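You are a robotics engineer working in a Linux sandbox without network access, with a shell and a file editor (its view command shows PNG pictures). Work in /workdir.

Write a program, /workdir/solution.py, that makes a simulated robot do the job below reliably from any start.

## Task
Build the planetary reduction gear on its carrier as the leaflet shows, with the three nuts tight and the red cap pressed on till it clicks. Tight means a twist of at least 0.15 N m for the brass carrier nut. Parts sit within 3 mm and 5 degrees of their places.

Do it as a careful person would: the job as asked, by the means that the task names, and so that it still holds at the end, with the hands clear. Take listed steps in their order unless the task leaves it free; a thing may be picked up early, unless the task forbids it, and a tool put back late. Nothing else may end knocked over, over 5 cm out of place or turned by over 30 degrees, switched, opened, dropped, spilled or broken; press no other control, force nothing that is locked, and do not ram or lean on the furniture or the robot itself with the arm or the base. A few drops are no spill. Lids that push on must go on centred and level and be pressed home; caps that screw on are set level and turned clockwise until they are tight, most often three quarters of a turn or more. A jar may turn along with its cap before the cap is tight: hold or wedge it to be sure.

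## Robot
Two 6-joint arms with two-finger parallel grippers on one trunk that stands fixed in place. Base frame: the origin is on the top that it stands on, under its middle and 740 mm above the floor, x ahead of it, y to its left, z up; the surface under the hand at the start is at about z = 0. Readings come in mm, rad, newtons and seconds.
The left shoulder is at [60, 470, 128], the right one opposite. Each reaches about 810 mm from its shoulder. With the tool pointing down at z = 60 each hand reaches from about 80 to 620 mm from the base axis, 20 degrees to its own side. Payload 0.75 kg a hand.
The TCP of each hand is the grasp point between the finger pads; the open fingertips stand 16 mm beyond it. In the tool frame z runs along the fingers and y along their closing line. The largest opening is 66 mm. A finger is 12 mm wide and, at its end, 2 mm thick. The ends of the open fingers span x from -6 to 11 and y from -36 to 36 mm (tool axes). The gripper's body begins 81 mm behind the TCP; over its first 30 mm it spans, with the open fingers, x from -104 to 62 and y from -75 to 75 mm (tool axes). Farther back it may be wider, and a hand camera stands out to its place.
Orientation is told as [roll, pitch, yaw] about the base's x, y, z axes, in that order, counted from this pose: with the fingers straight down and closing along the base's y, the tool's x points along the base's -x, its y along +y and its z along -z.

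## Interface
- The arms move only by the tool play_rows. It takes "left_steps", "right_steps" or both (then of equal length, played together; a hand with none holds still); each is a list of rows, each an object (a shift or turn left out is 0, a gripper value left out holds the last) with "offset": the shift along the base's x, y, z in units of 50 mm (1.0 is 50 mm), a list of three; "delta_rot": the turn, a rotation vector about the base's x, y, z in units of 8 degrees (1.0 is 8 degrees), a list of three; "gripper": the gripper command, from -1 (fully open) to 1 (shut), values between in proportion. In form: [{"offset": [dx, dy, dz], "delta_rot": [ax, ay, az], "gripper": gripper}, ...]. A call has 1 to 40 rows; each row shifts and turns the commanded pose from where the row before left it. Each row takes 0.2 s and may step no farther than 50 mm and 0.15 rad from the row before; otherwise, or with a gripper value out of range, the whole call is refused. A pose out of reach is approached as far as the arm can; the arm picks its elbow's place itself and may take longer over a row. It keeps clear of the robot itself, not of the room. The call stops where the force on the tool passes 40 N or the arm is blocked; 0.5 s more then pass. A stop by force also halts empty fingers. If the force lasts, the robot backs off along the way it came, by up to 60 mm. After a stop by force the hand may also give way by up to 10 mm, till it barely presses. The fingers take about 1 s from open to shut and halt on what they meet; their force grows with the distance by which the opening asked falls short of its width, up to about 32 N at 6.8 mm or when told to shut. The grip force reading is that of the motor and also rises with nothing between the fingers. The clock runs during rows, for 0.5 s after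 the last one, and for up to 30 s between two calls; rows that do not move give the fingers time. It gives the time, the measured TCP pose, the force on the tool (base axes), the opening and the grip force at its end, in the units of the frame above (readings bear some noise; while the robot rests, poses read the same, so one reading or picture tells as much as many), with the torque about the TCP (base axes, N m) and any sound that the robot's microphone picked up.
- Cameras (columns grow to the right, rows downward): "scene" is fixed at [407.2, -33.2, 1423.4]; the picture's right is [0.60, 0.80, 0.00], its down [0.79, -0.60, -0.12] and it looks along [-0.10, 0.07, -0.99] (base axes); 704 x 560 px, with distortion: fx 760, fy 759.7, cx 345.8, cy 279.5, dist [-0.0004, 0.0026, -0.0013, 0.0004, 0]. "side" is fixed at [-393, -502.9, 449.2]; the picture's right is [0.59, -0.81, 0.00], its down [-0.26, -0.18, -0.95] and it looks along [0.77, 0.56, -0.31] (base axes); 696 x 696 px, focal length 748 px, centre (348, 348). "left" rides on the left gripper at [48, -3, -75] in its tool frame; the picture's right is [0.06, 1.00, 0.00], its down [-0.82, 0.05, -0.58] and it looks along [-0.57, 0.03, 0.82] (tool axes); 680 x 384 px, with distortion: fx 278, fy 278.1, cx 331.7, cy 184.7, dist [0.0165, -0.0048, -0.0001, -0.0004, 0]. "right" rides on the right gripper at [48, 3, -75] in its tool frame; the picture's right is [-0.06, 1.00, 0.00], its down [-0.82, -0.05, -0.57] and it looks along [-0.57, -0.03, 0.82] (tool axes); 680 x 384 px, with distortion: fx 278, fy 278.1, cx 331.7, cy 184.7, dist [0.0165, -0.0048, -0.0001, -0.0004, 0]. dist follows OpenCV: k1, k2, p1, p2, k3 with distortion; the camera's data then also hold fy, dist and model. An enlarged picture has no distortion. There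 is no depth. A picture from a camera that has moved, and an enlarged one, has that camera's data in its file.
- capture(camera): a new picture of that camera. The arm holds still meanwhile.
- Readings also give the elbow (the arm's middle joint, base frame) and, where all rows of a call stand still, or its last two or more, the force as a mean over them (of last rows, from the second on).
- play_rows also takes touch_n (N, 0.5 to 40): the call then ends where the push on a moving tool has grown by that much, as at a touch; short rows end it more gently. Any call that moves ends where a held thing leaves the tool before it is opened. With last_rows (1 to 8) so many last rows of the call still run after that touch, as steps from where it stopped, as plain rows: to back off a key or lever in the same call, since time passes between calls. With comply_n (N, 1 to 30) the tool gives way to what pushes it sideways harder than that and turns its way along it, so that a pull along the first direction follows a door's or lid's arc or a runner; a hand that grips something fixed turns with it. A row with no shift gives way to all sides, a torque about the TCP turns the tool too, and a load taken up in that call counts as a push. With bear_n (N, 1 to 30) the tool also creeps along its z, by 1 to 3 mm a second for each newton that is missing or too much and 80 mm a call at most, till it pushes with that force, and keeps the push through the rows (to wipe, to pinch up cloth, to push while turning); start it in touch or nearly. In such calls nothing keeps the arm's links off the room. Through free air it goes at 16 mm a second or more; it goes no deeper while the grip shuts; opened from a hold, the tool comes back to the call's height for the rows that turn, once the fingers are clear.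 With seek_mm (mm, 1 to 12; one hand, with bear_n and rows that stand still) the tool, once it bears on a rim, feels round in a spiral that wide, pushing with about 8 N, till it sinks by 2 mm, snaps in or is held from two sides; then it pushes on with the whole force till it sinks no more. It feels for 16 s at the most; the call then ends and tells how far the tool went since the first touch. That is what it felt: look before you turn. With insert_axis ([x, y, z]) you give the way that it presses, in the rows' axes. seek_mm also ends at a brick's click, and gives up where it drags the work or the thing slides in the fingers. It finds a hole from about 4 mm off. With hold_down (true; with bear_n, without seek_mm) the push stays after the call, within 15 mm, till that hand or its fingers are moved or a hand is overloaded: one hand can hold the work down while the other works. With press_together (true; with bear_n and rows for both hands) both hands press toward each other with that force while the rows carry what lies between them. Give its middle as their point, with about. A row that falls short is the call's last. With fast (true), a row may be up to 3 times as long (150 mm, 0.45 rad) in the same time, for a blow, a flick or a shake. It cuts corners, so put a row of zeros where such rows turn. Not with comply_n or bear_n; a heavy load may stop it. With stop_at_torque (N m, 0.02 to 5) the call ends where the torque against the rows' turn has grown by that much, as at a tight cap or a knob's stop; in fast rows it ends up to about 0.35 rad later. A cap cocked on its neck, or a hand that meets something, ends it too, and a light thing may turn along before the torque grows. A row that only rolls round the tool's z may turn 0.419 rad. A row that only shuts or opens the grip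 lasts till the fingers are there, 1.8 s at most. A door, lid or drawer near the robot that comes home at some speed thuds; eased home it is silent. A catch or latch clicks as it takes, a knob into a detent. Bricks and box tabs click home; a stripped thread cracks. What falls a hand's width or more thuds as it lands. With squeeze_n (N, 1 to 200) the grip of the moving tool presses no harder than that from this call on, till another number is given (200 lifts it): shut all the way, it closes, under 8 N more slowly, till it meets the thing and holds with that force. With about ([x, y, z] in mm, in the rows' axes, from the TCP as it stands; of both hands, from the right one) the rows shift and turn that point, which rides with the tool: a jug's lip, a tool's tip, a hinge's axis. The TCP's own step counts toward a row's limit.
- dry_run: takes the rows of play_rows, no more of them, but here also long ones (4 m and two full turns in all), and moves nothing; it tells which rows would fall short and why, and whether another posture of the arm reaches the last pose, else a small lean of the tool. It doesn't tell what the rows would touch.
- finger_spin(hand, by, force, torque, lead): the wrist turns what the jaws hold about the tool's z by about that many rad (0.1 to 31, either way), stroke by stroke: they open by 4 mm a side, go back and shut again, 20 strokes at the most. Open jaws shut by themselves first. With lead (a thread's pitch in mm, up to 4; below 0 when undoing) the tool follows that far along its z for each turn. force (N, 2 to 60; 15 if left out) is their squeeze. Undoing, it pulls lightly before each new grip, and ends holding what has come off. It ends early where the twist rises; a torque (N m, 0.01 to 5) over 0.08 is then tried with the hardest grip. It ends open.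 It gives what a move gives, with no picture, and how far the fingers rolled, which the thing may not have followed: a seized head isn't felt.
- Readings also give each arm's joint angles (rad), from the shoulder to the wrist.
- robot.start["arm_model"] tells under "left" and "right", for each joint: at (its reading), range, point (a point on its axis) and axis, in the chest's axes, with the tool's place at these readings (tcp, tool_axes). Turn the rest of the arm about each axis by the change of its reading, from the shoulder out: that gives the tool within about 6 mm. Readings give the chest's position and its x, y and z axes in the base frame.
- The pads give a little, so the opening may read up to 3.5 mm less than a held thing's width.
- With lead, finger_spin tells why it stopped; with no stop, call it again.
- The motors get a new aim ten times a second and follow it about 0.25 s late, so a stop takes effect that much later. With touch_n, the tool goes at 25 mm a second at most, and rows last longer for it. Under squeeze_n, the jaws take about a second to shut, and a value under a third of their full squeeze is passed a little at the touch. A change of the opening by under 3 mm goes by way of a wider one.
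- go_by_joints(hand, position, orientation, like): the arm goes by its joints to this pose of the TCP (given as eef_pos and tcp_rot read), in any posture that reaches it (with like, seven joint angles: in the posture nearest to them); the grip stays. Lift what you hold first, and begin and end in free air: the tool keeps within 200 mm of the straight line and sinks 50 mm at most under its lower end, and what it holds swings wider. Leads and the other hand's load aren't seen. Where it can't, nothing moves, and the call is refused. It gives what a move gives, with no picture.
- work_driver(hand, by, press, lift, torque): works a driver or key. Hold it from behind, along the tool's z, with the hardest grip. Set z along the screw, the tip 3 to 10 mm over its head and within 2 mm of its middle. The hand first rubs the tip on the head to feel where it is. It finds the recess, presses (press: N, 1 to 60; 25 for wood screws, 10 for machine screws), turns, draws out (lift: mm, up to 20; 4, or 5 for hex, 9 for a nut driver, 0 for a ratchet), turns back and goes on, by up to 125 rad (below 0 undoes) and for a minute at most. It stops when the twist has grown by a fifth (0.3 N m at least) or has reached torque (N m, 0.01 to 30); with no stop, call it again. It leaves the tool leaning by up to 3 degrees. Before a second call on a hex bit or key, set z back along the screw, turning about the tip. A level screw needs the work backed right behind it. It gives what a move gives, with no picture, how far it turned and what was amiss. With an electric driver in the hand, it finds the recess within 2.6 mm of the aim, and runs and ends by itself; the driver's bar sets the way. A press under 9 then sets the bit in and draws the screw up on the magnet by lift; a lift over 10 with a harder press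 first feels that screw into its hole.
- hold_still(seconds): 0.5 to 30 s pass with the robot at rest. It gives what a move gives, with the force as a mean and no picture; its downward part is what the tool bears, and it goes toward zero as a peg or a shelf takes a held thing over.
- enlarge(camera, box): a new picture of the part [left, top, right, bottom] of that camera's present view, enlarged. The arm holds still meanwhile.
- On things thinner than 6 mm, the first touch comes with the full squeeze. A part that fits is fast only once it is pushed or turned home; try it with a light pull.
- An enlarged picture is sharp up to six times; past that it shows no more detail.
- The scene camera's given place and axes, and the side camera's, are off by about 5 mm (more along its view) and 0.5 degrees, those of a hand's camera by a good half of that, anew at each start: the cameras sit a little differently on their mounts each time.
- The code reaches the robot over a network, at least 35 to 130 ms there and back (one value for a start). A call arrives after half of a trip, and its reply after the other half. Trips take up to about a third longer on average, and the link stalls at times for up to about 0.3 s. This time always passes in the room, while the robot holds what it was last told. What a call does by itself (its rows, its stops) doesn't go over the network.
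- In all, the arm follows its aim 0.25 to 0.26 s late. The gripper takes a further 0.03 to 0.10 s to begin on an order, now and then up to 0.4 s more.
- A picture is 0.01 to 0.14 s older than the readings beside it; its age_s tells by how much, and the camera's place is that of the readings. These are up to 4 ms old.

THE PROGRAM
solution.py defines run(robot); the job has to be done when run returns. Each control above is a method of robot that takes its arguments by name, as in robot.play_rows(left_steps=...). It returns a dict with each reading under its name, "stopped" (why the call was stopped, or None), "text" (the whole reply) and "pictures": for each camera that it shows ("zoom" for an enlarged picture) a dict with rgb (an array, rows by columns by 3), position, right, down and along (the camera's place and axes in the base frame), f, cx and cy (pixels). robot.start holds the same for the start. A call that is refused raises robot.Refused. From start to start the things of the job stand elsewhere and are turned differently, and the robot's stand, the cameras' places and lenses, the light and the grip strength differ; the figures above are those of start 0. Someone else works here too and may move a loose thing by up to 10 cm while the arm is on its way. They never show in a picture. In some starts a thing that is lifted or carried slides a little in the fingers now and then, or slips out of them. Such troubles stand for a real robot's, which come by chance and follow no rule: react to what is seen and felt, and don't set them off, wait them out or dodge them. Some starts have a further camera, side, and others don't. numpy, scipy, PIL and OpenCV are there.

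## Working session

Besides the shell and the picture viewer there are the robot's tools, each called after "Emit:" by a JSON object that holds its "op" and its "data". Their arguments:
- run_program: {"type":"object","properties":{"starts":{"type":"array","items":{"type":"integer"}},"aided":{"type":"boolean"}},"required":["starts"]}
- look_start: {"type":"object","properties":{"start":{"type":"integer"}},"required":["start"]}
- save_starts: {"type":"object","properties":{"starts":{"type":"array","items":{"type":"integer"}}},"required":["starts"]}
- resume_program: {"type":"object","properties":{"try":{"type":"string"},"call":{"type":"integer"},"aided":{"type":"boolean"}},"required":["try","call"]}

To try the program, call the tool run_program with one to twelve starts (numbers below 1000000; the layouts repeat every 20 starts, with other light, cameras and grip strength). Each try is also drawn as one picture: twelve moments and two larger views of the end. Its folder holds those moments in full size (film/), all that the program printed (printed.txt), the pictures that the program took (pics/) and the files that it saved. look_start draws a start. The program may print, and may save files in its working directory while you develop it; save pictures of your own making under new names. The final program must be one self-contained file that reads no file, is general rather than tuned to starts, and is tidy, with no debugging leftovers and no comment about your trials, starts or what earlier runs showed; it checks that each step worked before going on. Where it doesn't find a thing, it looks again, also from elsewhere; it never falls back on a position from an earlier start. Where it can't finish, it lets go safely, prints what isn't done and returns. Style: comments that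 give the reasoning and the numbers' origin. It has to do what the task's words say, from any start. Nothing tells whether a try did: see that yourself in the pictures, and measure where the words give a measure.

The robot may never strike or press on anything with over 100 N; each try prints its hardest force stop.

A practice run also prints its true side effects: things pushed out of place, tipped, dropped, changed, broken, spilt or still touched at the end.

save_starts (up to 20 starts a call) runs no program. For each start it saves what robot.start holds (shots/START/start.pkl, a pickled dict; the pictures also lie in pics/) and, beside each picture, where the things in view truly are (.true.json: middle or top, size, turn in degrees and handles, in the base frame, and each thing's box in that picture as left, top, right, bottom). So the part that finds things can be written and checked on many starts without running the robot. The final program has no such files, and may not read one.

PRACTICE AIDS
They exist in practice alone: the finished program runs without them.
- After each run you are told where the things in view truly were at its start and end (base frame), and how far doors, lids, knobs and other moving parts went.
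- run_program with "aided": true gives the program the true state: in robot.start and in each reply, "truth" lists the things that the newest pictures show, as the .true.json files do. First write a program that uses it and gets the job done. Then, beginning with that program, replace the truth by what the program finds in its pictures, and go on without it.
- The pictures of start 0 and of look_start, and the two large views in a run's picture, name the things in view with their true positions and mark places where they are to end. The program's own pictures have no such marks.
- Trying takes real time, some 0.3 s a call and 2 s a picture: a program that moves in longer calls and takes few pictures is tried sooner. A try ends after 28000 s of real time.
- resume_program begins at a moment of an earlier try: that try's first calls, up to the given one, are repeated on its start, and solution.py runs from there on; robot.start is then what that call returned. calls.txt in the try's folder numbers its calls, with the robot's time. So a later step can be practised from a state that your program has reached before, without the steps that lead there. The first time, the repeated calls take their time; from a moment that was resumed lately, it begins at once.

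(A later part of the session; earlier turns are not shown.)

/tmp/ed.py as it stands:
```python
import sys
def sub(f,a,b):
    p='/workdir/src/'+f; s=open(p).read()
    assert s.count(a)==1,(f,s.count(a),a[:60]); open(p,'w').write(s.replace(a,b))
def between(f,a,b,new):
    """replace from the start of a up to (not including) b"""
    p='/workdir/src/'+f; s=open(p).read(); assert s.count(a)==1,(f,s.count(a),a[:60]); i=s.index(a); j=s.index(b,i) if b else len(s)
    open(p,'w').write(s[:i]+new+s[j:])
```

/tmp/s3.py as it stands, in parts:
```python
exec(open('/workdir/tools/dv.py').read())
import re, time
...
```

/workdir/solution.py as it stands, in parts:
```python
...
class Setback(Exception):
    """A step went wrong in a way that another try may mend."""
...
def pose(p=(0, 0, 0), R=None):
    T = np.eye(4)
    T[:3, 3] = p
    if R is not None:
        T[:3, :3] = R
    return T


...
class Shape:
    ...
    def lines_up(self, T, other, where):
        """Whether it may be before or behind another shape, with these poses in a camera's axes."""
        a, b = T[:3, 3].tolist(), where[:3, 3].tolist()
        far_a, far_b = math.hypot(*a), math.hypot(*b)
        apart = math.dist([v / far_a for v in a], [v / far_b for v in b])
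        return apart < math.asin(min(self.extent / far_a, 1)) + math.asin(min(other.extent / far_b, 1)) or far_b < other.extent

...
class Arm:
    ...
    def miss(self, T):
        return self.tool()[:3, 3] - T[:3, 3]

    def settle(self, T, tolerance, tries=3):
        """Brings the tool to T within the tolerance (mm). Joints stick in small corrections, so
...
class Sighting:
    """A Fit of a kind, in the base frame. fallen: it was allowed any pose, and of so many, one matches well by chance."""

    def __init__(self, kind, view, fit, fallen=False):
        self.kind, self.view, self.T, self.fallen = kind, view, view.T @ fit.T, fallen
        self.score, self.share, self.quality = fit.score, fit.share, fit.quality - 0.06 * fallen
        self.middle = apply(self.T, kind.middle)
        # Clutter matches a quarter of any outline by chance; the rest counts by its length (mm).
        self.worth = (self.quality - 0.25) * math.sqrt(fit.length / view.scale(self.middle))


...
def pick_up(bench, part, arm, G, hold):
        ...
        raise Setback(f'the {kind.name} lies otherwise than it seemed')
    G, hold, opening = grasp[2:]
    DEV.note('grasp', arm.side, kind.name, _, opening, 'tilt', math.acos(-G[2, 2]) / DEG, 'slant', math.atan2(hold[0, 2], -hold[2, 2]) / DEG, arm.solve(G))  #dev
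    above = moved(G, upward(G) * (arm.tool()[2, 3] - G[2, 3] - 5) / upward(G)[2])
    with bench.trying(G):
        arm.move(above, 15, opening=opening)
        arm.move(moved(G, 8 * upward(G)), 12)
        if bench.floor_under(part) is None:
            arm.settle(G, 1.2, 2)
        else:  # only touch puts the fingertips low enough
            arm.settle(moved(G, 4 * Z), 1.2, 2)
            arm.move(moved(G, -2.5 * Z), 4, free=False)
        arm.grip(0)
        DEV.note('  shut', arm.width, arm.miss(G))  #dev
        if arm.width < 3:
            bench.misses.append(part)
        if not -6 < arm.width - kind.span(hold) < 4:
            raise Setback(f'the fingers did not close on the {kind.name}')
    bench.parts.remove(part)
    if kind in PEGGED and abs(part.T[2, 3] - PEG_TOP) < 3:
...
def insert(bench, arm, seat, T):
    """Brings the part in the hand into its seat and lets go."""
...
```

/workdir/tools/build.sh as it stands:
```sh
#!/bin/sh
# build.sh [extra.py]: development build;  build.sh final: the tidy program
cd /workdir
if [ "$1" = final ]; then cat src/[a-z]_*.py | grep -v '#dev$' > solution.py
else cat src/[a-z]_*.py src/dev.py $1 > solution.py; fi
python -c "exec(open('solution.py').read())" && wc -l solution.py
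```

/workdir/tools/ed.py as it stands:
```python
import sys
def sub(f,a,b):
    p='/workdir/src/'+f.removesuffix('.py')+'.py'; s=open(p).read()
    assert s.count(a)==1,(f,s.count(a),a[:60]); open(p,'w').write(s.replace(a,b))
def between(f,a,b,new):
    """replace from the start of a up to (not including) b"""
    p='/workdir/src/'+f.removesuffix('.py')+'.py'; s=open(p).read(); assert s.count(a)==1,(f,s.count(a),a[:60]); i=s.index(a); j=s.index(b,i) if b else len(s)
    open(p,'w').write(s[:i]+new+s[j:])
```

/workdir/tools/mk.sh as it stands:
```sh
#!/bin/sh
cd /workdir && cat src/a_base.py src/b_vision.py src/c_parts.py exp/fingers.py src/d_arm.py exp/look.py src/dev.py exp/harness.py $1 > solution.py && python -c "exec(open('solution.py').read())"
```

```bash
cd /workdir; cat src/h_plan.py src/e_bench.py
```

```text
# --------------------------------------------------------------------------------------------
# Planning: which hand takes a part and how, and whether it has to be set down on the way
# --------------------------------------------------------------------------------------------

class Seat:
    """A part's place on the carrier, and the heights above it at which the part may catch.

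    guide: the kind that it slides over, which has some play of its own.
    floor: how high over the disc the fingertips stop; a flat ring slides the rest by itself."""

    def __init__(self, kind, at, height, catches, guide=None, floor=0.7):
        self.kind, self.at, self.height, self.catches = kind, np.array(at, float), height, catches
        self.guide, self.floor = guide, DISC_TOP + floor

    def phase(self, bench):
        """The turn that the part must have on the carrier; None if any will do."""
        def meshed(gear):
            T = inv(bench.carrier) @ gear.T
            if gear.kind is SUN:  # a tooth of one faces a gap of the other
                line = heading(self.at)
                return line + np.pi + np.pi / 16 - (heading(T[:, 0]) - line) * 20 / 16
            line = heading(T[:, 3])
            return line + np.pi / 52 + (heading(T[:, 0]) - line - np.pi) * 16 / 52

        if self.kind in (PLANET, ANNULUS):
            phases = np.array([meshed(gear) for gear in bench.seated(SUN if self.kind is PLANET else PLANET)])
            return float(np.angle(np.exp(1j * self.kind.turns * phases).sum())) / self.kind.turns
        return 0.0 if self.kind is COVER else None

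    def poses(self, bench):
        at, phase = self.at, self.phase(bench)
        for guide in bench.seated(self.guide) if self.guide else []:
            offset = (apply(inv(bench.carrier), guide.middle) - self.at) * (1, 1, 0)
            if np.linalg.norm(offset) < 3:
                at = self.at + 0.7 * offset  # it is measured to a third of its play
        count = 72 if phase is None else self.kind.turns
        turns = [about_z((phase or 0) + 2 * np.pi * k / count) for k in range(count)]
        return [bench.carrier @ pose(at + self.height * Z, R) for R in turns]


THREAD_START = 36.0  # the height at which a nut that is put on its stud comes to rest
LEAFLET = [*(Seat(PIN, at, -10, (10,)) for at in PINS),
           Seat(THRUST, (0, 0, 0), 0.5, (48,), floor=6),  # the pins and studs crowd the fingers
           *(Seat(WASHER, at, 0.5, (25.5,), PIN) for at in PINS),
           *(Seat(CAGE, at, 3.5, (22.5,), PIN) for at in PINS),
           Seat(SUN, (0, 0, 0), 3.5, (45,)),
           *(Seat(PLANET, at, 3.5, (22.5, 16), CAGE) for at in PINS),
           Seat(ANNULUS, (0, 0, 0), 0.5, (19,)),
           Seat(COVER, (0, 0, 0), 19.8, (22.4, 17.7, 6)),
           *(Seat(NUT, at, THREAD_START, (6.4,)) for at in STUDS),
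           Seat(CAP, (0, 0, 0), 40, (8,))]


def cheapest(options, dear, allowed=lambda *option: True):
    """The least total and its option. Each option begins with a first part of its cost; the rest
    is dear to work out, so that is done only while the option can still win."""
    queue = [(option[0], k, False) for k, option in enumerate(options) if np.isfinite(option[0])]
    heapq.heapify(queue)
    while queue and np.isfinite(queue[0][0]):
        cost, k, complete = heapq.heappop(queue)
        if not complete:
            heapq.heappush(queue, (cost + dear(*options[k][1:]), k, True))
        elif allowed(*options[k][1:]):
            return cost, options[k][1:]
    return np.inf, None


def effort(bench, arm, G):
    """A cost for a stretched arm, a tilted tool, and a pose like one that has failed."""
    cost = arm.strain(G) + math.acos(min(-G[2, 2], 1.0)) ** 2
    for step in (step_between(G, failed) for failed in bench.spurned):
        cost += 3 * math.exp(-step[:3] @ step[:3] / 40 ** 2 - step[3:] @ step[3:] / 0.5 ** 2)
    return cost


def crowding(solids, G, opening):
    """A cost for what stands close to the hand. Fingertips may just brush the surface below."""
    room = gaps(solids, apply(G, hand_points(opening)))
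    return np.inf if room.min() < -1.4 else float(2 * np.exp(-room / 2.5).sum())


def upward(G):
    """The steepest way off a part that keeps it midway between the fingers."""
    return unit(Z - G[2, 1] * G[:3, 1])


def raised(G, height):
    """G moved upward till the open hand is above this height."""
    return moved(G, max(height - apply(G, hand_points(WIDEST))[:, 2].min(), 0) * Z)


def lookout(bench, part, G):
    """Where the hand stands for a last look at a part that it is to take at G."""
    clear = DISC_TOP + 54 if bench.over_carrier(G[:3, 3], 25) else 54
    return raised(G @ pose(-15 * Z), max(clear, apply(part.T, part.kind.points)[:, 2].max() + 20))


def slant_of(hold):
    """The angle (rad) between the fingers and a part in them: 0 if they come from its top."""
    return np.pi / 2 if abs(hold[1, 2]) > 0.7 else math.atan2(hold[0, 2], -hold[2, 2])


@functools.cache
def grips(kind, steep):
    """Poses of the tool in a part's axes. If the part lies, its y has to be level."""
    if not steep:
        spins_ = (0, np.pi)
    elif kind in (PLANET, NUT):  # on two pairs of teeth, or on two flats
        spins_ = (np.arange(kind.turns) + 0.5 * (kind is PLANET)) * 2 * np.pi / kind.turns
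    else:
        spins_ = np.arange(24) * 15 * DEG
    found = []
    for slant in np.arange(-20, 20) * 9 * DEG:
        across = abs(math.sin(slant))  # a slanted fingertip hangs one corner lower
        # A nut is held on the axis that the wrist turns about, the annulus by its rim.
        point = TIP * Z if kind is NUT and not slant else TIP - 1.5 * across * Z - 61 * Y * (kind is ANNULUS)
        for R in (about_z(spin) @ about_y(slant) @ DOWN for spin in spins_):
            found.append(pose((kind.hold_height + 3 * across) * Z - R @ point, R))
    for R in (np.array([way * Y, way * Z, X]).T for way in (-1, 1) if not steep):  # by its two ends
        found.append(pose(kind.middle + min(kind.radius - 1.5, 12) * X - R @ TIP, R))
    return np.array(found)


def grasps(bench, part):
    """Poses of the tool on a part, no more than 56 degrees from upright, and the holds that they give."""
    kind, T = part.kind, part.T
    steep = bool(abs(T[2, 2]) > 0.6)
    if not (kind.turns and steep):
        T = pose(T[:3, 3], about_z(heading(T[:, 2])) @ about_y(math.acos(np.clip(T[2, 2], -1, 1))))
    ends = [T] + [T @ pose(kind.height * Z, DOWN)] * int(kind.reversible and T[2, 2] < 0.6)
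    found = [(G, inv(G) @ end) for end in ends for G in end @ grips(kind, steep) if G[2, 2] < -0.55]
    floor = bench.floor_under(part)
    if floor is not None:  # the fingertips can get no lower than a flat ring, so they must be nearly level
        lifts = [(G, hold, placing(kind, G @ hold, hold, floor)[1]) for G, hold in found]
        found = [(moved(G, lift * Z), inv(moved(G, lift * Z)) @ G @ hold)
                 for G, hold, lift in lifts if not lift or G[2, 2] < -0.98]
    # A stubby part can be taken at a greater slant than it is fitted with, and be set down first.
    most = np.inf if T[2, 2] < 0.6 else 1.0 if kind.stubby else kind.slant + 0.01
    return [(G, hold) for G, hold in found if abs(slant_of(hold)) < most]


def best_grasp(bench, parts, arms, bias, onward=lambda arm, hold: 0):
    """The cost, and (part, arm, tool's pose, hold, opening). bias and onward add to the cost."""
    solids, options = {part: bench.solids(without=part) for part in parts}, []
    for part in parts:
        for G, hold in grasps(bench, part):
            for arm in arms if np.isfinite(bias(G, hold)) else []:
                cost, width = effort(bench, arm, G) + bias(G, hold), part.kind.span(hold)
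                options += [(cost, part, arm, G, hold, width + 14), (cost + 0.7, part, arm, G, hold, width + 8)]

    def dear(part, arm, G, hold, opening):
        cost = crowding(solids[part], G, opening) + 0.3 * arm.strain(lookout(bench, part, G))
        return cost + onward(arm, hold) if np.isfinite(cost) else cost

    return cheapest(options, dear, lambda part, arm, G, *_: bench.permits(arm, lookout(bench, part, G), G))


def clear_spots(bench, arm, kind):
    """Some flat, free places that this arm reaches, and the arm that fits the parts too; with a cost."""
    def reach(other, point):
        return other.strain(pose(point + 30 * Z, about_z(heading(point - other.shoulder)) @ DOWN))

    solids, spots = bench.solids(), []
    radius = max(kind.radius + 10, 36)
    probe = np.vstack([circle(r, 6) for r in np.arange(radius, 0, -12)])
    for point in bench.carrier[:3, 3] * (1, 1, 0) + lattice(np.arange(-200, 181, 20), np.arange(-220, 241, 20), (0,)):
        levels = bench.levels(point, kind.radius + 12)
        # The hand has to turn clear of the pole and of the arms' bases.
        if len(levels) == 1 and np.linalg.norm(point) > 150 and not any(other.near_base(point) for other in bench.arms):
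            point = point + levels[0] * Z
            spots.append((reach(arm, point) + reach(bench.fitter, point), point))
    chosen = []
    for cost, point in sorted(spots, key=lambda spot: spot[0]):
        if np.isfinite(cost) and len(chosen) < 6 and all(np.linalg.norm(point - other) > 55 for _, other in chosen) \
                and not bench.over_carrier(point, 60) and gaps(solids, point + probe).min() > 4:
            chosen.append((reach(bench.fitter, point), point))
    return chosen


def placing(kind, T, hold, floor):
    """The tool's pose that has a part at T, and how far above it the fingertips have to stay."""
    G = T @ inv(hold)
    return G, max(floor - apply(G, finger_points(kind.span(hold), (0,)))[..., 2].min(), 0)


def best_put(bench, arm, seat, hold, spots, fit=True):
    """The cost, and (the part's next pose, the height of the surface there; None in its seat)."""
    kind, solids, options = seat.kind, bench.solids(), []
    slant = slant_of(hold)

    def distant(other):  # the longer the arm's stretch, the less exact it is, above all under load
        return (9 if kind.turns else 3) * (np.linalg.norm(bench.carrier[:3, 3] - other.shoulder) / 600) ** 2

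    def offer(cost, T, level):
        G, lift = placing(kind, T, hold, seat.floor if level is None else level + 0.5)
        if kind is NUT and level is None:  # the wrist needs room for the first turn
            cost += 0.5 * (arm.solve(G)[5] + 2.2) ** 2 * (arm.solve(G)[5] > -2.2)
        options.append((cost + effort(bench, arm, G), T, level, moved(G, lift * Z)))

    if fit and abs(slant) < kind.slant + 0.1:
        for T in seat.poses(bench):
            offer(distant(arm) + 4 * slant ** 2, T, None)
    detour = 5 if arm is bench.fitter else 2.5  # a hand gains little by passing a part to itself
    for quarters in range(-2, 3):  # upright, or part of the way there
        pitch = slant - quarters * np.pi / 2
        if abs(pitch) < 1.0 and (quarters == 0 or kind.stubby):
            for yaw in np.arange(12) * 30 * DEG:
                R = about_z(yaw) @ about_y(pitch) @ DOWN @ hold[:3, :3]
                R = align(R[:, 2], unit(R[:, 2] * ((1, 1, 0) if quarters % 2 else Z))) @ R
                base = -(R @ kind.middle) * (1, 1, 0) - (kind.points @ R[2]).min() * Z
                for cost, spot in spots:
                    offer(detour + cost + distant(bench.fitter) + 5 * abs(quarters), pose(spot + base, R), spot[2])

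    def dear(T, level, G):
        above = raised(G, 54 if level is not None else DISC_TOP + 54)
        cost = crowding(solids, G, kind.span(hold) + 6) + 0.3 * arm.strain(above)
        if T[2, 2] < 0.6 and np.isfinite(cost):  # it must be possible to turn it further from there
            limit = math.acos(max(T[2, 2], -1)) - 0.5
            further = best_grasp(bench, [Part(kind, T)], bench.arms,
                                 lambda _, new: 0 if abs(slant_of(new)) < limit else np.inf)
            cost += min(max(further[0] - 1, 0), 9)
        return cost

    cost, best = cheapest(options, dear)
    return cost, best and best[:2]


def plan(bench, seat):
    """The grasp that brings one of the loose parts to the seat most easily."""
    spots = {arm: clear_spots(bench, arm, seat.kind) for arm in bench.arms}
    known = {}

    def quarters(hold):  # the least that the rest can cost
        return 5 * math.ceil((abs(slant_of(hold)) - 1.0) / (np.pi / 2))

    def bias(G, hold):  # a part that has fallen on the carrier goes first, as it is in the way
        return quarters(hold) + 30 * (not bench.over_carrier(G[:3, 3]))

    def onward(arm, hold):
        key = arm, round(slant_of(hold), 2), seat.kind.span(hold)
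        if key not in known:
            known[key] = best_put(bench, arm, seat, hold, spots[arm])[0] - quarters(hold)
        return known[key]

    parts = [part for part in bench.parts if part.kind is seat.kind and not part.seat]
    _, grasp = best_grasp(bench, parts, bench.arms, bias, onward)
    if grasp is None:
        raise Trouble(f'no hand can get at the {seat.kind.name}' if parts else f'no {seat.kind.name} is to be found')
    DEV.note('plan', seat.kind.name, _, grasp[0].middle, grasp[1].side)  #dev
    return grasp[:4]


# --------------------------------------------------------------------------------------------
# Room to move: the hand is a cloud of points, everything else is made of rings and boxes
# --------------------------------------------------------------------------------------------

def lattice(xs, ys, zs):
    return np.array([(x, y, z) for x in xs for y in ys for z in zs], float)


def finger_points(opening, heights):
    """Points round both fingers at these heights over their tips. They taper to 10 x 1.5 mm."""
    one = np.vstack([lattice(np.linspace(-1.7 - 0.352 * s, 8.4 + 0.189 * s, 3 if s < 20 else 4),
                             opening / 2 + np.array([0.096 * s, 1.5 + 0.479 * min(s, 55)]), [16 - s]) for s in heights])
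    return np.array([one, one * (1, -1, 1)])


# The fingers' rail, the camera, the bracket opposite it and the wrist, each with some mm to spare
BODY = np.vstack([lattice((-34, 0, 30), np.linspace(-82, 82, 9), (-66,)),
                  lattice((40, 54, 68), (-18, 0, 18), (-66, -95)),
                  lattice((-64,), (-36, -12, 12, 36), (-98,)), lattice((-88, -110), (-36, -12, 12, 36), (-104,)),
                  lattice((-126,), (-36, 0, 36), (-135,)), lattice((-45, 45), (-45, 0, 45), (-140, -200))])


@functools.lru_cache(64)
def hand_points(opening):
    return np.vstack([*finger_points(opening, (0, 3, 7, 12, 18, 25, 33, 43, 55, 68)), BODY])


class Ring:
    def __init__(self, T, inner, outer, z0, z1):
        self.back, self.size = inv(T), (inner, outer, z0, z1)
        self.middle, self.span = apply(T, (0, 0, (z0 + z1) / 2)), math.hypot(outer, (z1 - z0) / 2)
        self.top = T[2, 3] + z1

    def distance(self, points):
        P, (inner, outer, z0, z1) = apply(self.back, points), self.size
        r = np.hypot(P[..., 0], P[..., 1])
        side = np.maximum(r - outer, inner - r) if inner else r - outer
        end = np.maximum(P[..., 2] - z1, z0 - P[..., 2])
        return np.where((side > 0) & (end > 0), np.hypot(side, end), np.maximum(side, end))


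class Box:
    def __init__(self, T, low, high):
        self.back, self.low, self.high = inv(T), np.array(low, float), np.array(high, float)
        self.middle, self.span = apply(T, (self.low + self.high) / 2), np.linalg.norm(self.high - self.low) / 2

    def distance(self, points):
        P = apply(self.back, points)
        return np.maximum(P - self.high, self.low - P).max(-1)


def gaps(solids, points):
    """How near each cloud of points comes to each solid: [solid, cloud]."""
    flat = points.reshape(-1, 3)
    low, high = flat.min(0) - 30, flat.max(0) + 30
    near = [s for s in solids if (s.middle + s.span > low).all() and (s.middle - s.span < high).all()]
    return np.array([s.distance(points).min(-1) for s in near] + [np.full(points.shape[:-2], 30.0)])


class Part:
    def __init__(self, kind, T, seat=None):
        self.kind, self.T, self.seat = kind, T, seat  # seat is None while it is loose

    @property
    def middle(self):
        return apply(self.T, self.kind.middle)

    def solids(self):
        return [Ring(self.T, *size) for size in self.kind.rings]


class Bench:
    """What stands where. The carrier is fixed to the kit's board, so its pose places the rest."""
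    BOARD = np.array([(-85.0, -369.5), (213.0, 369.0)])  # opposite corners in the carrier's axes
    LABEL = np.array([(-81.0, 206.0), (-62.0, 355.0)])   # the same for the label that is stuck on it
    LEAN = pose(R=about_y(29 * DEG))                     # of the leaflet on its prop

    def __init__(self, arms):
        self.arms, self.active, self.carrier = arms, arms[0], None
        self.parts, self.sockets, self.pegs = [], [], []
        # The middle of the leaflet's foot in the carrier's axes, and its width. Till it is found,
        # it is taken to fill all the room behind the board.
        self.leaflet, self.leaflet_width = pose((self.BOARD[1, 0] + 12) * X), 640
        self.lost = []     # kinds of parts that have gone, and from where
        self.spurned = []  # poses of the tool in which something failed
        self.misses = []   # parts that seemed to be there when the fingers shut on nothing

    @property
    def ground(self):
        """The carrier's axes, down on the table."""
        return self.carrier @ pose(-DISC_TOP * Z)

    @property
    def fitter(self):
        """The arm that is nearer to the carrier."""
        return min(self.arms, key=lambda arm: np.linalg.norm(arm.shoulder - self.carrier[:3, 3]))

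    def past_edge(self, point, corners=BOARD):
        """How far (mm) a point lies outside the board."""
        p = apply(inv(self.ground), point)[:2]
        return np.r_[corners[0] - p, p - corners[1]].max()

    def over_carrier(self, point, margin=0):
        return np.linalg.norm((point - self.carrier[:3, 3])[:2]) < 66 + margin

    def within(self, point):
        """Whether a part could lie here: round the board, but not behind the leaflet."""
        x, y, _ = apply(inv(self.ground @ self.leaflet), point)
        return self.past_edge(point) < 200 and not (x > 10 and abs(y) < self.leaflet_width / 2 - 10)

    def levels(self, point, margin, piled=False):
        """The heights of the surfaces within this margin of a point. piled: also those that only
        a fallen part gets on: pegs, sockets, loose parts and the carrier's foot."""
        outside, tops = self.past_edge(point), [DISC_TOP] * int(self.over_carrier(point, margin))
        board = outside < margin and not self.over_carrier(point, -margin)
        found = [0.0] * int(outside > -margin) + [BOARD_TOP] * int(board)
        if tops or piled:
            things = [part for part in self.parts + self.sockets if part.seat or piled and part.T[2, 2] > 0.9]
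            rings = self.posts() + [ring for part in things for ring in part.solids()]
            rings += (self.pegs + [Ring(self.ground, 66, 80, 0, 21)]) * piled
            tops += [ring.top for ring in rings if ring.distance(np.r_[point[:2], ring.top]) < margin]
        for top in sorted(tops):
            found += [top] * int(not found or top > found[-1] + 3)
        return found

    def floor_under(self, part):
        """The height of the surface right under a flat ring; None for other parts, and for one on its peg."""
        if part.kind not in (WASHER, THRUST):
            return None
        levels = self.levels(part.middle, part.kind.radius, piled=True)
        return max((level for level in levels if -1 < part.middle[2] - level < 5), default=None)

    def enter(self, kind, T, seat=None):
        part = Part(kind, T, seat)
        (self.sockets if kind is SOCKET else self.parts).append(part)
        return part

    def seated(self, *kinds):
        return [part for part in self.parts if part.seat and (part.kind in kinds or not kinds)]

    def missing(self):
        return [kind for kind, count in KIT.items() if sum(p.kind is kind for p in self.parts + self.sockets) < count]

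    @contextlib.contextmanager
    def trying(self, G):
        """After a setback, later plans shy away from this pose of the tool."""
        try:
            yield
        except Setback:
            self.spurned.append(G)
            raise

    def is_mirage(self, part):
        """Whether the fingers have twice shut on nothing where it seems to be."""
        return sum(miss.kind is part.kind and np.linalg.norm(miss.middle - part.middle) < 8 for miss in self.misses) > 1

    def posts(self):
        """The carrier's shaft, and its three posts with their studs."""
        return [Ring(self.carrier, 0, 7, 0, 48.4)] + [Ring(self.carrier @ pose(stud), 0, radius, 0, top)
                                                     for stud in STUDS for radius, top in ((7.5, 19.6), (4, 42.4))]

    def furniture(self):
        """The table, the board and the carrier; the leaflet; the wall; the table's ends, where other things stand."""
        ground, half, end = self.ground, self.leaflet_width / 2 + 2, self.BOARD[1, 1] + 165
        return [Box(np.eye(4), (-500, -1500, -50), (1500, 1500, 0)),
                Box(ground, (*self.BOARD[0], 0), (*self.BOARD[1], BOARD_TOP)),
                Box(ground, (-60, -60, 0), (60, 60, 21.5)), Box(ground, (-69, -42, 0), (69, 42, 19)),
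                Box(ground, (-42, -69, 0), (42, 69, 19)), Ring(self.carrier, 0, 65.8, -20, 0), *self.posts(),
                Box(ground @ self.leaflet @ self.LEAN, (0, -half, 0), (100, half, 305)),
                Box(ground, (420, -1500, 0), (1000, 1500, 1000)),
                Box(ground, (-300, end, 0), (420, 1500, 140)), Box(ground, (-300, -1500, 0), (420, -end, 140))]

    def solids(self, arm=None, without=None):
        """All that is in the way, but for one part; given an arm, also the other arm's hand."""
        found = [Ring(np.eye(4), 0, 55, 0, 130), Ring(np.eye(4), 0, 25, 0, 500)]  # the pole between the arms
        for other in self.arms:
            base = pose(other.shoulder * (1, 1, 0))
            found += [Ring(base, 0, 106, 0, 8), Ring(base, 0, 70, 0, 150), Ring(base, 0, 60, 150, 430)]
            if arm not in (None, other):
                found.append(Ring(other.tool(), 0, 130, -300, 20))
        for part in self.parts + self.sockets:
            if part is not without:
                found += part.solids()
        return found + self.pegs + (self.furniture() if self.carrier is not None else [])

    def route(self, arm, goal, opening):
        """Joint readings that rise, cross as low as is safe, and come down to the goal."""
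        points = hand_points(max(opening or 0, arm.width))
        if arm.held:
            points = np.vstack([points, apply(arm.hold, arm.held.points)])
        berth = Ring(pose(arm.shoulder * (1, 1, 0)), 0, 130, 0, 85)  # well outside what the robot shuns
        solids, last, routes = self.solids(arm) + [berth], arm.solve(goal), []
        for height in (58, 78, 100, 125, 160, 210):  # no loose part stands higher than 48 mm
            ends = []
            for T, q in ((arm.tool(), arm.q), (goal, last)):
                rise = height - apply(T, points)[:, 2].min()
                if rise > 1:
                    T = moved(T, rise * Z)
                    for _ in range(30):  # the arm reaches less far higher up
                        if arm.solve(T)[2] < 0.38:
                            T = moved(T, 4 * unit((arm.shoulder - T[:3, 3]) * (1, 1, 0)))
                    q = arm.solve(T)
                ends.append(q)
            across = np.array([apply(arm.tool(q), points) for q in np.linspace(*ends, 25)])
            routes.append((min(gaps(solids, across).min(), across[..., 2].min() - 45), ends))
            if routes[-1][0] > 8:
                break
        _, ends = max(routes, key=lambda route: route[0])
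        if _ < 8: DEV.note('tight route', _)  #dev
        legs = ((arm.q, ends[0], True, 22), (*ends, False, 32 if arm.held else 46), (ends[1], last, True, 20))
        return [q for leg in legs if np.abs(leg[0] - leg[1]).max() > 1e-4 for q in arm.leg(*leg)] or [last]

    def permits(self, arm, goal, *onward):
        """Whether the robot lets the arm go to a goal, and on from there, with 5 mm to spare."""
        if not arm.near_base(goal[:3, 3]):
            return True
        inward = 5 * unit((arm.shoulder - goal[:3, 3]) * (1, 1, 0))
        path = self.route(arm, moved(goal, inward), WIDEST)[::-4][::-1]
        return arm.would_follow(path + [arm.solve(moved(T, inward)) for T in onward])

    def travel(self, arm, goal, opening=None):
        """Only one arm at a time works over the board."""
        for other in self.arms:
            if other is not arm:
                self.park(other)
        self.active = arm
        try:
            arm.follow(self.route(arm, goal, opening), opening=opening)
        except Shortfall:  # it has gone round its base, and ended somewhat off
            arm.follow(self.route(arm, goal, opening), opening=opening)

    def park(self, arm):
        side = np.sign(arm.shoulder[1])
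        goal = pose((320, 410 * side, 230), about_z(-0.25 * side) @ DOWN)
        if np.linalg.norm(arm.miss(goal)) > 40:
            self.active = arm
            arm.follow(self.route(arm, goal, None))
```

```bash
cd /workdir; cat > /tmp/e1.py <<'E'
import sys; sys.path.insert(0,'/workdir/tools')
from ed import *
sub('i_work',"""            arm.settle(G, 1.2, 2)
        else:  # only touch""","""            arm.settle(G, 1.2, 2)
            if arm.miss(G)[2] > 2.6:  # in free air it ends within about 2 mm
                raise Setback(f'a finger has met something beside the {kind.name}')
        else:  # only touch""")
sub('g_find','''    """A Fit of a kind, in the base frame. fallen: it was allowed any pose, and of so many, one matches well by chance."""''','''    """A Fit of a kind, in the base frame.
    fallen: it was allowed any pose. Of so many, one matches well by chance, so the match counts for less."""''')
sub('b_vision','''        return apart < math.asin(min(self.extent / far_a, 1)) + math.asin(min(other.extent / far_b, 1)) or far_b < other.extent''','''        if far_a < self.extent or far_b < other.extent:
            return True
        return apart < math.asin(self.extent / far_a) + math.asin(other.extent / far_b)''')
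E
python /tmp/e1.py; tools/build.sh final; awk 'length>120' solution.py; grep -c DEV solution.py; tools/build.sh; cat /tmp/s3.py; cat /tmp/u7.py; cat /tmp/u6.py
```

```text
2449 solution.py
0
2546 solution.py
exec(open('/workdir/tools/dv.py').read())
import re, time
def bench_at(R, call):
    """The bench as it was known right after a drop."""
    f=f'/workdir/runs/{R.name}/'
    r=Rb(); r.start=dict(R.L[0]['r']); r.start['pictures']={n:pic(R.L[0],n) for n in R.L[0]['r']['pictures']}
    path=[p for p in sorted(glob.glob(f+'state*.pkl')) if pickle.load(open(p,'rb'))['n']<=call][-1]
    b,done=DEV.restore(r,path); n0=pickle.load(open(path,'rb'))['n']
    lines=[l for l in open(f+'out.txt') if n0<=int(l.split()[0])<=call]; kind=LEAFLET[len(done)].kind
    at=np.array(re.search(r'\[(.*)\]',[l for l in lines if ' plan ' in l][0])[1].split(),float)
    part=min((p for p in b.parts if p.kind is kind and not p.seat),key=lambda p:np.linalg.norm(p.middle-at)); b.parts.remove(part)
    if kind in PEGGED and abs(part.T[2,3]-PEG_TOP)<3: b.pegs.append(Ring(part.T,0,0.72*kind.radius,BOARD_TOP-PEG_TOP,0))
    return b,kind
exec(open('/tmp/s3.py').read())
R=Run('027_start124'); b,kind=bench_at(R,397); DEV.loud=1
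v=R.view(411); cover_known(b,v,True)
T=v.T@[m for m in R.marks[411] if 'identify' in m[2]][-1][1]
print(b.levels(np.array([303,70,60.]),16,True))
d=lambda s:'%s t%d q%.2f s%.2f sh%.2f w%.1f low%.1f eye%.2f'%(np.round(s.middle,1),math.acos(s.T[2,2])/DEG,s.quality,s.score,s.share,s.worth,apply(s.T,kind.points)[:,2].min(),unit(inv(inv(v.T)@s.T)[:3,3])[2])
s=fitted(v,kind,T); print(d(s)); s=polished(s); print(d(s))
rng=np.random.default_rng(0); best=s
for k in range(300):
    T2=moved(best.T@pose(kind.middle,turn(rng.normal(0,.15,3)))@pose(-kind.middle),rng.normal(0,6)*unit(best.middle-v.T[:3,3]))
    t=fitted(v,kind,slid(v,kind,T2,4)[1])
    if t.quality>best.quality: best=t
print(d(best), plausible(b,best), overlaps(b,best))
cv2.imwrite('/workdir/view/a.png',np.hstack([draw(v,[(kind.shape,s.T,'')],True),draw(v,[(kind.shape,best.T,'')])])[...,::-1])
exec(open('/tmp/s3.py').read())
rows=[]
cases=[('027_start124',397,(409,411),(303,80,68)),('027_start129',714,(718,720,730),(283,-5,32)),('019_start108',161,(166,226),(220,54,15)),('019_start113',188,(193,198),(187,-38,26)),('019_start112',580,(586,928),(331,33,31))]
for name,call,ns,true in [cases[int(a)] for a in sys.argv[1:]]:
    R=Run(name); b,kind=bench_at(R,call); row=[]
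    for n in ns:
        v=R.view(n); cover_known(b,v,True); t0=time.time()
        if v.scale(true)>3.2: found=[s for s in [identify(b,v,[kind]+rivals(kind),np.array(true)+(3,4,0))] if s]
        else: found=[s for s in sorted(proposals(b,v,[kind],2)+proposals(b,v,[kind],3),key=lambda s:-s.worth) if not overlaps(b,s)]
        print(name,n,'%.1fs'%(time.time()-t0),len(found),*['\n    %s %s t%d q%.2f s%.2f sh%.2f w%.1f'%(s.kind.name,np.round(s.middle-true,1),math.acos(s.T[2,2])/DEG,s.quality,s.score,s.share,s.worth) for s in found[:2]],flush=True)
```

```bash
cd /workdir; cat src/a_base.py src/c_parts.py src/f_look.py
```

```text
"""Builds the planetary reduction gear on its carrier, in the order of the leaflet: pins, thrust ring,
washers, cages, sun, planets, annulus, cover, nuts, cap.

The arms' readings are off by some degrees, and the parts fit to about a millimetre. So the program
first finds the carrier with both hand cameras, and works out the arms' errors from those pictures.
It then looks over the board for the loose parts. Each is taken by whichever hand gets at it best,
and is set down on the way if it has to be turned up or passed to the other hand. Before it goes in,
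the part is measured in the fingers and the carrier is measured anew; afterwards a picture has to show
it in its seat. A step that fails raises a Setback: the hand gets clear, what has fallen or been moved
is looked for, and the step is tried again.

Lengths are in mm, angles in rad and forces in N.
"""
import contextlib
import functools
import heapq
import math

import cv2
import numpy as np
from scipy.spatial.transform import Rotation

cv2.setNumThreads(1)
X, Y, Z = np.eye(3)
DEG = np.pi / 180


class Setback(Exception):
    """A step went wrong in a way that another try may mend."""


class Shortfall(Setback):
    """The robot cut a move short to keep clear of itself."""


class Trouble(Exception):
    """Something that the program can't get past."""


# --------------------------------------------------------------------------------------------
# Poses: 4 x 4 matrices, mm and rad
# --------------------------------------------------------------------------------------------

def turn(vector):
    return cv2.Rodrigues(np.asarray(vector, float))[0]


def about_z(a):
    c, s = math.cos(a), math.sin(a)
    return np.array([[c, -s, 0], [s, c, 0], [0, 0, 1]])


def about_y(a):
    c, s = math.cos(a), math.sin(a)
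    return np.array([[c, 0, s], [0, 1, 0], [-s, 0, c]])


def turn_vector(R):
    return Rotation.from_matrix(R).as_rotvec()


def pose(p=(0, 0, 0), R=None):
    T = np.eye(4)
    T[:3, 3] = p
    if R is not None:
        T[:3, :3] = R
    return T


def inv(T):
    return pose(-T[:3, :3].T @ T[:3, 3], T[:3, :3].T)


def apply(T, points):
    return np.asarray(points, float) @ T[:3, :3].T + T[:3, 3]


def nudged(T, step):
    """T shifted and turned by six numbers in its own axes."""
    return T @ pose(step[:3], turn(step[3:]))


def step_between(A, B):
    D = inv(A) @ B
    return np.r_[D[:3, 3], turn_vector(D[:3, :3])]


def carried(T):
    """Takes a small step of a frame to the step of a frame that rides on it at T."""
    back = T[:3, :3].T
    return np.block([[back, back @ np.cross(np.eye(3), T[:3, 3]).T], [np.zeros((3, 3)), back]])


def moved(T, shift):
    """T shifted in the base's axes."""
    return pose(T[:3, 3] + shift, T[:3, :3])


def unit(v):
    return np.asarray(v, float) / max(np.linalg.norm(v), 1e-9)


def polar(radius, angle, z=0.0):
    return np.array([radius * np.cos(angle), radius * np.sin(angle), z])


def circle(radius, z):
    return np.array([polar(radius, a, z) for a in np.linspace(0, 2 * np.pi, 12 + int(radius / 2), endpoint=False)])


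def heading(v):
    return float(np.arctan2(v[1], v[0]))


def align(a, b):
    """The smallest turn that takes direction a to direction b."""
    axis = np.cross(a, b)
    return turn(unit(axis) * np.arctan2(np.linalg.norm(axis), np.dot(a, b)))


# --------------------------------------------------------------------------------------------
# The kit. Sizes are measured in close-ups. Each part has z along its axis, from its underside.
# --------------------------------------------------------------------------------------------

SIDE = (np.pi / 2, np.pi / 2)  # an edge that shows only with the outer wall
BOARD_TOP, PEG_TOP, DISC_TOP = 12.0, 21.0, 41.0
ORBIT = 40.5                   # pins and studs stand on this circle: module 2.25, 20 + 16 teeth
PINS = [polar(ORBIT, k * 120 * DEG) for k in range(3)]
STUDS = [polar(ORBIT, (60 + k * 120) * DEG) for k in range(3)]


def carrier_shape():
    """z counts from the top of the disc."""
    shape = Shape().ring(65.74, 0).ring(65.74, -13.56, weight=0.3).solid(65.74, -13.56, 0)
    shape.tube(6.93, 0, 48.33, 1.13, foot=False)
    for pin, stud in zip(PINS, STUDS):
        shape.ring(6.58, 0, pin)
        shape.rod(7.45, 0, 19.57, stud).ring(7.45, 19.57, stud).solid(7.45, 0, 19.57, stud)
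        shape.rod(3.94, 19.57, 41.47, stud).ring(3.02, 42.39, stud).solid(3.94, 19.57, 41.47, stud)
    corners = [(1, 1), (-1, 1), (-1, -1), (1, -1)]
    for (a, b), (c, d) in zip(corners, corners[1:] + corners[:1]):
        shape.line((59.66 * a, 59.66 * b, -19.68), (59.66 * c, 59.66 * d, -19.68), 40)
        shape.ring(4.64, -19.68, (52.11 * a, 52.11 * b))
    return shape


def gear_shape(count, flank, body):
    """body adds all but the teeth."""
    shape = body(Shape().teeth(count, 16, flank))
    shape.side_on = body(Shape().teeth(count, 16, flank, walls=True))
    return shape


def planet_shape():
    def body(shape):
        shape.ring(10.19, 16, slopes=(0, -0.8)).ring(9.7, 0.5, weight=0.5, slopes=(-1.57, -1.57))
        return shape.ring(10.19, 0, slopes=(np.pi, np.pi)).solid(17, 0, 15.5, holes=[(0, 0, 9.7)])

    return gear_shape(16, [(15.0, 1.75), (17.95, 1.0), (19.7, 0.35)], body)


def sun_shape():
    def body(shape):
        shape.tube(14, 16, 34.2, 1.2, bore=7.5, bore_bevel=1.2, foot=False)
        return shape.ring(7.5, 0, slopes=(np.pi, np.pi)).solid(21.5, 0, 15.5, holes=[(0, 0, 7.5)])

    return gear_shape(20, [(19.5, 1.77), (22.0, 1.13), (24.25, 0.45)], body)


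def annulus_shape():
    shape = Shape().teeth(52, 19, [(61.37, 2.17), (58.71, 1.19), (56.63, 0.72)])
    return shape.ring(65.56, 19).ring(65.7, 0, weight=0.3, slopes=SIDE).solid(65.5, 0, 18.7, holes=[(0, 0, 58.5)])


def cover_shape():
    shape = Shape().ring(53.2, 9).ring(53.4, 0.4, weight=0.5, slopes=SIDE).ring(20.1, 18.2).ring(15.43, 18.2)
    for pin, stud in zip(PINS, STUDS):
        shape.ring(7.5, 9, pin, 2).ring(5.64, 9, stud, 2)
    holes = [(0, 0, 15)] + [(*at[:2], 7) for at in PINS] + [(*at[:2], 5.1) for at in STUDS]
    return shape.solid(53.2, 0.4, 9, holes=holes).solid(20.1, 9, 18, holes=holes[:1])


def nut_shape():
    """Fingers bear fully on it along its y, which runs through two of the corners that show."""
    shape = Shape()
    for k in range(6):
        a, b = (30 + k * 60) * DEG, (90 + k * 60) * DEG
        wall, last = polar(1, a + 30 * DEG), polar(1, a - 30 * DEG)
        shape.line(polar(10.2, a, 20), polar(10.2, b, 20), 8, (Z, Z))
        shape.line(polar(10.95, a, 19.4), polar(10.95, b, 19.4), 8, (wall, wall), 0.5)
        shape.line(polar(10.85, a, 2.5), polar(10.85, a, 19.4), 10, (last, wall), 0.6)
    shape.ring(4.93, 20, slopes=(0, 0)).ring(11.4, 1.6, weight=0.6, slopes=(0, 1.57))
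    shape.ring(10.9, 0, slopes=(2.2, np.pi)).ring(5.5, 0, slopes=(np.pi, np.pi))
    return shape.solid(9.5, 2, 19.9, holes=[(0, 0, 4.3)]).solid(11, 0.1, 1.6, holes=[(0, 0, 4.3)])


def cap_shape():
    """A bevelled lid on a bevelled tube."""
    shape = Shape().tube(11.5, 0, 12.6, 0.7).ring(11.5, 9, weight=0.5, slopes=SIDE)
    return shape.ring(8.0, 0, slopes=(np.pi, np.pi)).ring(7.3, 0.7, slopes=(np.pi, np.pi))


class Kind:
    """rings: its body as (inner radius, outer radius, bottom, top).
    hold: the width that the fingers take, how high their tips are then, and how far (rad) they
    may slant across the part when it is fitted.
    turns: how many teeth or sides it has, 0 if it is round.
    weight: in N, where it is enough to bend the arm."""

    def __init__(self, name, shape, rings, hold, turns=0, reversible=True, weight=0.0):
        self.name, self.shape, self.rings = name, shape, rings
        self.width, self.hold_height, self.slant = hold
        self.turns, self.reversible, self.weight = turns, reversible, weight
        self.radius, self.height = max(ring[1] for ring in rings), max(ring[3] for ring in rings)
        self.middle = self.height / 2 * Z
        self.stubby = self.radius < 2 * self.height  # it can lie on its side, and be turned up from there
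        self.points = np.vstack([circle(outer, z) for _, outer, z0, z1 in rings for z in (z0, z1)])

    def span(self, hold):
        """Its width between the fingers, with this pose in the tool's axes."""
        return self.height if abs(hold[1, 2]) > 0.7 else self.width


CARRIER = carrier_shape()
PIN = Kind('pin', Shape().tube(6, 0, 36, 1.5), [(0, 6, 0, 36)], (12, 23, 0.5))
WASHER = Kind('washer', Shape().tube(13.5, 0, 3, 0.8, bore=6.55, bore_bevel=0.8), [(6.5, 13.5, 0, 3)], (27, -1.2, 0.5))
THRUST = Kind('thrust ring', Shape().tube(17.5, 0, 3, 0.8, bore=7.55, bore_bevel=0.8),
              [(7.5, 17.5, 0, 3)], (35, -1.2, 0.5))
CAGE = Kind('cage', Shape().tube(9.17, 0, 16.1, 0.6, bore=6.5, bore_bevel=0.6), [(6.5, 9.2, 0, 16.1)], (18.4, 7, 0.5))
SUN = Kind('sun', sun_shape(), [(7.5, 24.5, 0, 16), (7.5, 14, 16, 34.2)], (28, 21, 0.5), 20, False, 1.7)
PLANET = Kind('planet', planet_shape(), [(9.7, 20, 0, 16)], (39.6, 7, 0.33), 16, True, 0.9)
ANNULUS = Kind('annulus', annulus_shape(), [(56.5, 65.7, 0, 19)], (9.2, 6, 0.17), 52, True, 4.3)
COVER = Kind('cover', cover_shape(), [(15, 53.5, 0, 9), (15, 20.5, 9, 18.2)], (41, 11.5, 0.5), 3, False, 5.5)
NUT = Kind('nut', nut_shape(), [(4, 11.2, 0, 20)], (20, 10, 0), 6, False)
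CAP = Kind('cap', cap_shape(), [(0, 11.5, 0, 12.6)], (23, 4, 0.33), 0, False)
# The board has three empty wooden sockets, and pegs that lift the flat parts.
SOCKET = Kind('socket', Shape().ring(12, 10).ring(6.7, 10).ring(12, 0, weight=0.5, slopes=SIDE)
              .solid(12, 0, 10, holes=[(0, 0, 6.7)]), [(6.7, 12, 0, 10)], (24, 5, 0))
KIT = {ANNULUS: 1, COVER: 1, SUN: 1, PLANET: 3, THRUST: 1, WASHER: 3, NUT: 3, CAP: 1, CAGE: 3, PIN: 3, SOCKET: 3}
PEGGED = (WASHER, THRUST, COVER)


# --------------------------------------------------------------------------------------------
# Looking with a hand's camera, and learning from the fingers and the carrier where it truly is
# --------------------------------------------------------------------------------------------

def look(arm, centre, size):
    """The hand camera's picture, enlarged round centre so that it is size (mm) high."""
    T = arm.tool() @ arm.mount
    lens = arm.robot.start['pictures'][arm.side]
    frame = np.array(lens['rgb'].shape[1::-1], float)
    P = apply(inv(T), centre)
    half = frame / 2 * np.clip(lens['f'] * size * np.linalg.norm(P) / P[2] ** 2 / frame[1], 1 / 6, 0.99)
    middle = np.clip(np.array([lens['cx'], lens['cy']]) + lens['f'] * P[:2] / P[2], half, frame - half)
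    try:
        reply = arm.robot.enlarge(camera=arm.side, box=[float(v) for v in (*(middle - half), *(middle + half))])
    except arm.robot.Refused as refusal:
        raise Setback(f'a picture was refused: {refusal}') from refusal
    view = View(next(iter(reply['pictures'].values())), T)
    mask_fingers(view, arm.mount, arm.width)
    DEV.view(view, arm)  #dev
    return view


def mask_fingers(view, mount, opening):
    root = lattice((-25, 24), (opening / 2 + 14, opening / 2 + 130), (-40, -52))
    for points in (*finger_points(opening, (0, 55, 75)), root, root * (1, -1, 1)):
        view.ignore(view.silhouette(apply(inv(mount), points), int(view.f / 200) + 2))


def sighting_pose(arm, target, distance, R):
    """The tool's pose in which the camera has target this far off, 18 degrees from the tool's z:
    the fingertips begin at 27."""
    return pose(target - R @ (arm.mount[:3, 3] + distance * about_y(-18 * DEG) @ Z), R)


def vantage(bench, arm, target, distance, yaws):
    """A clear pose from which the camera looks down on target; None if there is none."""
    across = np.cross(unit((target - arm.shoulder) * (1, 1, 0)), Z)
    solids, points, choices = bench.solids(), hand_points(WIDEST), []
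    for yaw in yaws:
        for lean in np.arange(-5, 6) * 0.15:
            T = sighting_pose(arm, target, distance, turn(lean * across) @ about_z(yaw) @ DOWN)
            slant = math.acos(unit((T @ arm.mount)[:3, 3] - target)[2])
            cost = arm.strain(T) + 3 * abs(slant - 0.3) + 0.2 * abs(arm.solve(T)[5] - arm.q[5])
            if np.isfinite(cost) and gaps(solids, apply(T, points)).min() > 15:
                choices.append((cost, T))
    return next((T for _, T in sorted(choices, key=lambda choice: choice[0]) if bench.permits(arm, T)), None)


def shifted(view, T, pixels):
    return moved(T, np.r_[pixels * T[2, 3] / view.f, 0])


def find_fingers(arm):
    """Their tips' edges, as a Fit of the tool's pose."""
    shape = Shape()
    for side in (-1, 1):
        y = arm.width / 2 - 0.12
        outer, near, far = np.array([(8.4, y + 1.49, 16), (8.34, y, 16), (-1.68, y, 16)]) * (1, side, 1)
        shape.line(outer, near, 3).line(near, far, 14)
        shape.line(outer, outer + 25 * np.array([0.189, 0.479 * side, -1]), 30)
        shape.line(far, far + 25 * np.array([-0.352, 0.096 * side, -1]), 30)
    view = look(arm, apply(arm.tool(), TIP), 0.56 * arm.width + 22)
    view.blind[:] = 0
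    T = inv(arm.mount)
    _, shift = view.slide(shape, T, view.f * 0.07, 1 + int(view.f / 500))
    return view.fit(shape, shifted(view, T, shift), spread(4, 0.01), 6)


def find_carrier(view, guess, reach):
    tries, loose = [], spread(10, 0.1)
    yaws, heights = ((0, -0.06, 0.06, -0.12, 0.12), (0, -15, 15)) if reach > 20 else ((0,), (0,))
    for yaw in yaws:
        for height in heights:
            T = inv(view.T) @ guess @ pose(height * Z, about_z(yaw))
            score, shift = view.slide(CARRIER, T, reach * view.f / T[2, 3], 3, 160)
            tries.append((score, shifted(view, T, shift)))
    tries.sort(key=lambda found: -found[0])
    best = max((view.fit(CARRIER, T, loose, 8) for _, T in tries[:4]), key=lambda fit: fit.score)
    return view.fit(CARRIER, best.T, loose, 3)


def calibrate(arms, sightings, carrier):
    """Least squares over both arms' errors and the carrier's pose, which is level at a known height.

    A sighting is (arm, its joints, a Fit of the carrier), or (arm, None, a Fit of its fingers).
    """
    prior = np.r_[[0.05] * 6, [0.002] * 3, [2.5] * 3, [0.005] * 3]  # how large the errors may be
    for round_ in range(6):
        level = pose((*carrier[:2, 3], DISC_TOP), about_z(heading(carrier[:, 0])))
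        x = np.r_[arms[0].errors, arms[1].errors, step_between(level, carrier)]
        A = np.diag(1 / np.r_[prior, prior, 100, 100, 0.1, 0.0003, 0.0003, 0.3] ** 2)
        b = -A @ x
        for arm, q, fit in sightings:
            H, first = np.zeros((6, 36)), 15 * arms.index(arm)
            seen = arm.mount @ fit.T
            H[:, first + 9:first + 15] = carried(fit.T)
            noise = fit.covariance + spread(0.1, 0.0003)
            if q is None:
                miss = step_between(np.eye(4), seen)
            else:
                joints = carried(seen) @ arm.rates(arm.true_angles(q))
                H[:, first:first + 6] = joints
                H[:, first + 6:first + 9] = (joints * arm.weights(q))[:, [1, 2, 4]]
                H[:, 30:] = -np.eye(6)
                noise = noise + spread(0.15, 0.001, seen)
                miss = step_between(carrier, arm.tool(q) @ seen)
            weight = np.linalg.inv(noise)
            if round_ > 2:  # a sighting that disagrees with the rest counts for less
                weight /= 1 + miss @ weight @ miss / 30
            A += H.T @ weight @ H
            b -= H.T @ weight @ miss
        change = np.linalg.solve(A, b)
        arms[0].errors, arms[1].errors = x[:15] + change[:15], x[15:30] + change[15:30]
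        carrier = nudged(carrier, change[30:])
    return carrier


# Views of the carrier that differ enough to tell the joints' errors apart:
# distance, and the tool's yaw, pitch and roll from facing it. The right arm has to lean to see it.
STANCES = {'left': [(330, 0, -0.12, 0), (220, -1.2, 0.1, 0), (260, -2.2, -0.1, 0), (280, -0.3, -0.15, -0.45),
                    (300, 0, -0.35, 0), (280, 0.3, -0.15, 0.45), (230, 1.2, 0.1, 0), (200, 0, 0, 0)],
           'right': [(360, 0, -0.25, 0), (400, -0.5, -0.6, 0.2), (330, -0.8, -0.3, 0.4), (280, 0, -0.35, 0),
                     (420, 0.3, -0.6, 0), (330, 0.8, -0.3, -0.4), (230, 0, -0.3, 0)]}


def get_bearings(bench):
    """Finds the carrier and takes out the errors of some degrees in the arms' readings."""
    sightings = []
    carrier = pose((280, 100, DISC_TOP))  # only where the search begins: before the robot, in both arms' sight
    for arm in bench.arms[::-1]:
        side = np.sign(arm.shoulder[1])
        for pitch in (0.5, 0.2, 0.7):  # other backgrounds, should the fingers not stand out
            arm.move(pose((320, 410 * side, 250), about_z(-0.4 * side) @ about_y(pitch) @ DOWN), 45, False)
            for opening in (20, WIDEST):
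                arm.grip(opening)
                fit = find_fingers(arm)
                DEV.note('fingers', arm.side, fit.score)  #dev
                if fit.score > 0.45:
                    sightings.append((arm, None, fit))
                    calibrate(bench.arms, sightings, carrier)
            if sum(seer is arm for seer, _, _ in sightings) >= 2:
                break

    def sight(arm, guess, stance, reach):
        distance, yaw, pitch, roll = stance
        R = about_z(heading(guess[:3, 3] - arm.shoulder) + yaw) @ turn(roll * X) @ about_y(pitch) @ DOWN
        T = sighting_pose(arm, guess[:3, 3], distance, R)
        if not np.isfinite(arm.strain(T)):
            return False
        arm.move(T, 45, False)
        view = look(arm, guess[:3, 3], 150 + 2 * reach)
        fit = find_carrier(view, guess, reach)
        DEV.note('carrier', arm.side, fit.score, step_between(guess, view.T @ fit.T) * (1, 1, 1, 57, 57, 57))  #dev
        if fit.score > 0.35:
            sightings.append((arm, arm.q.copy(), fit))
            bench.carrier = calibrate(bench.arms, sightings, guess)
        return fit.score > 0.35

    left = bench.arms[0]
    places = [moved(carrier, (x, y, 0)) for y in (0, 130, -130, 260) for x in (0, 120)]
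    if not any(sight(left, place, STANCES['left'][0], 80) for place in places):
        raise Trouble('the carrier was not found')
    for arm, other in (bench.arms, bench.arms[::-1]):
        bench.park(other)
        seen = int(arm is left)
        for stance in STANCES[arm.side][seen:]:
            seen += sight(arm, bench.carrier, stance, 15 if seen else 70)
        if seen < 3:
            raise Trouble(f'the {arm.side} camera could not make out the carrier')
    DEV.note('errors', *(arm.errors[:6] / DEG for arm in bench.arms), bench.carrier[:3, 3], heading(bench.carrier[:, 0]) / DEG)  #dev
```

```bash
cd /workdir; tools/build.sh final; rm -rf src_028; cp -r src src_028; cp solution.py exp/solution_028.py; df -h /workdir | tail -1; free -m | head -2
```

```text
2449 solution.py
/dev/vda        252G  6.2G   75G   8% /
               total        used        free      shared  buff/cache   available
Mem:            3984         420        3378          13         432        3564
```

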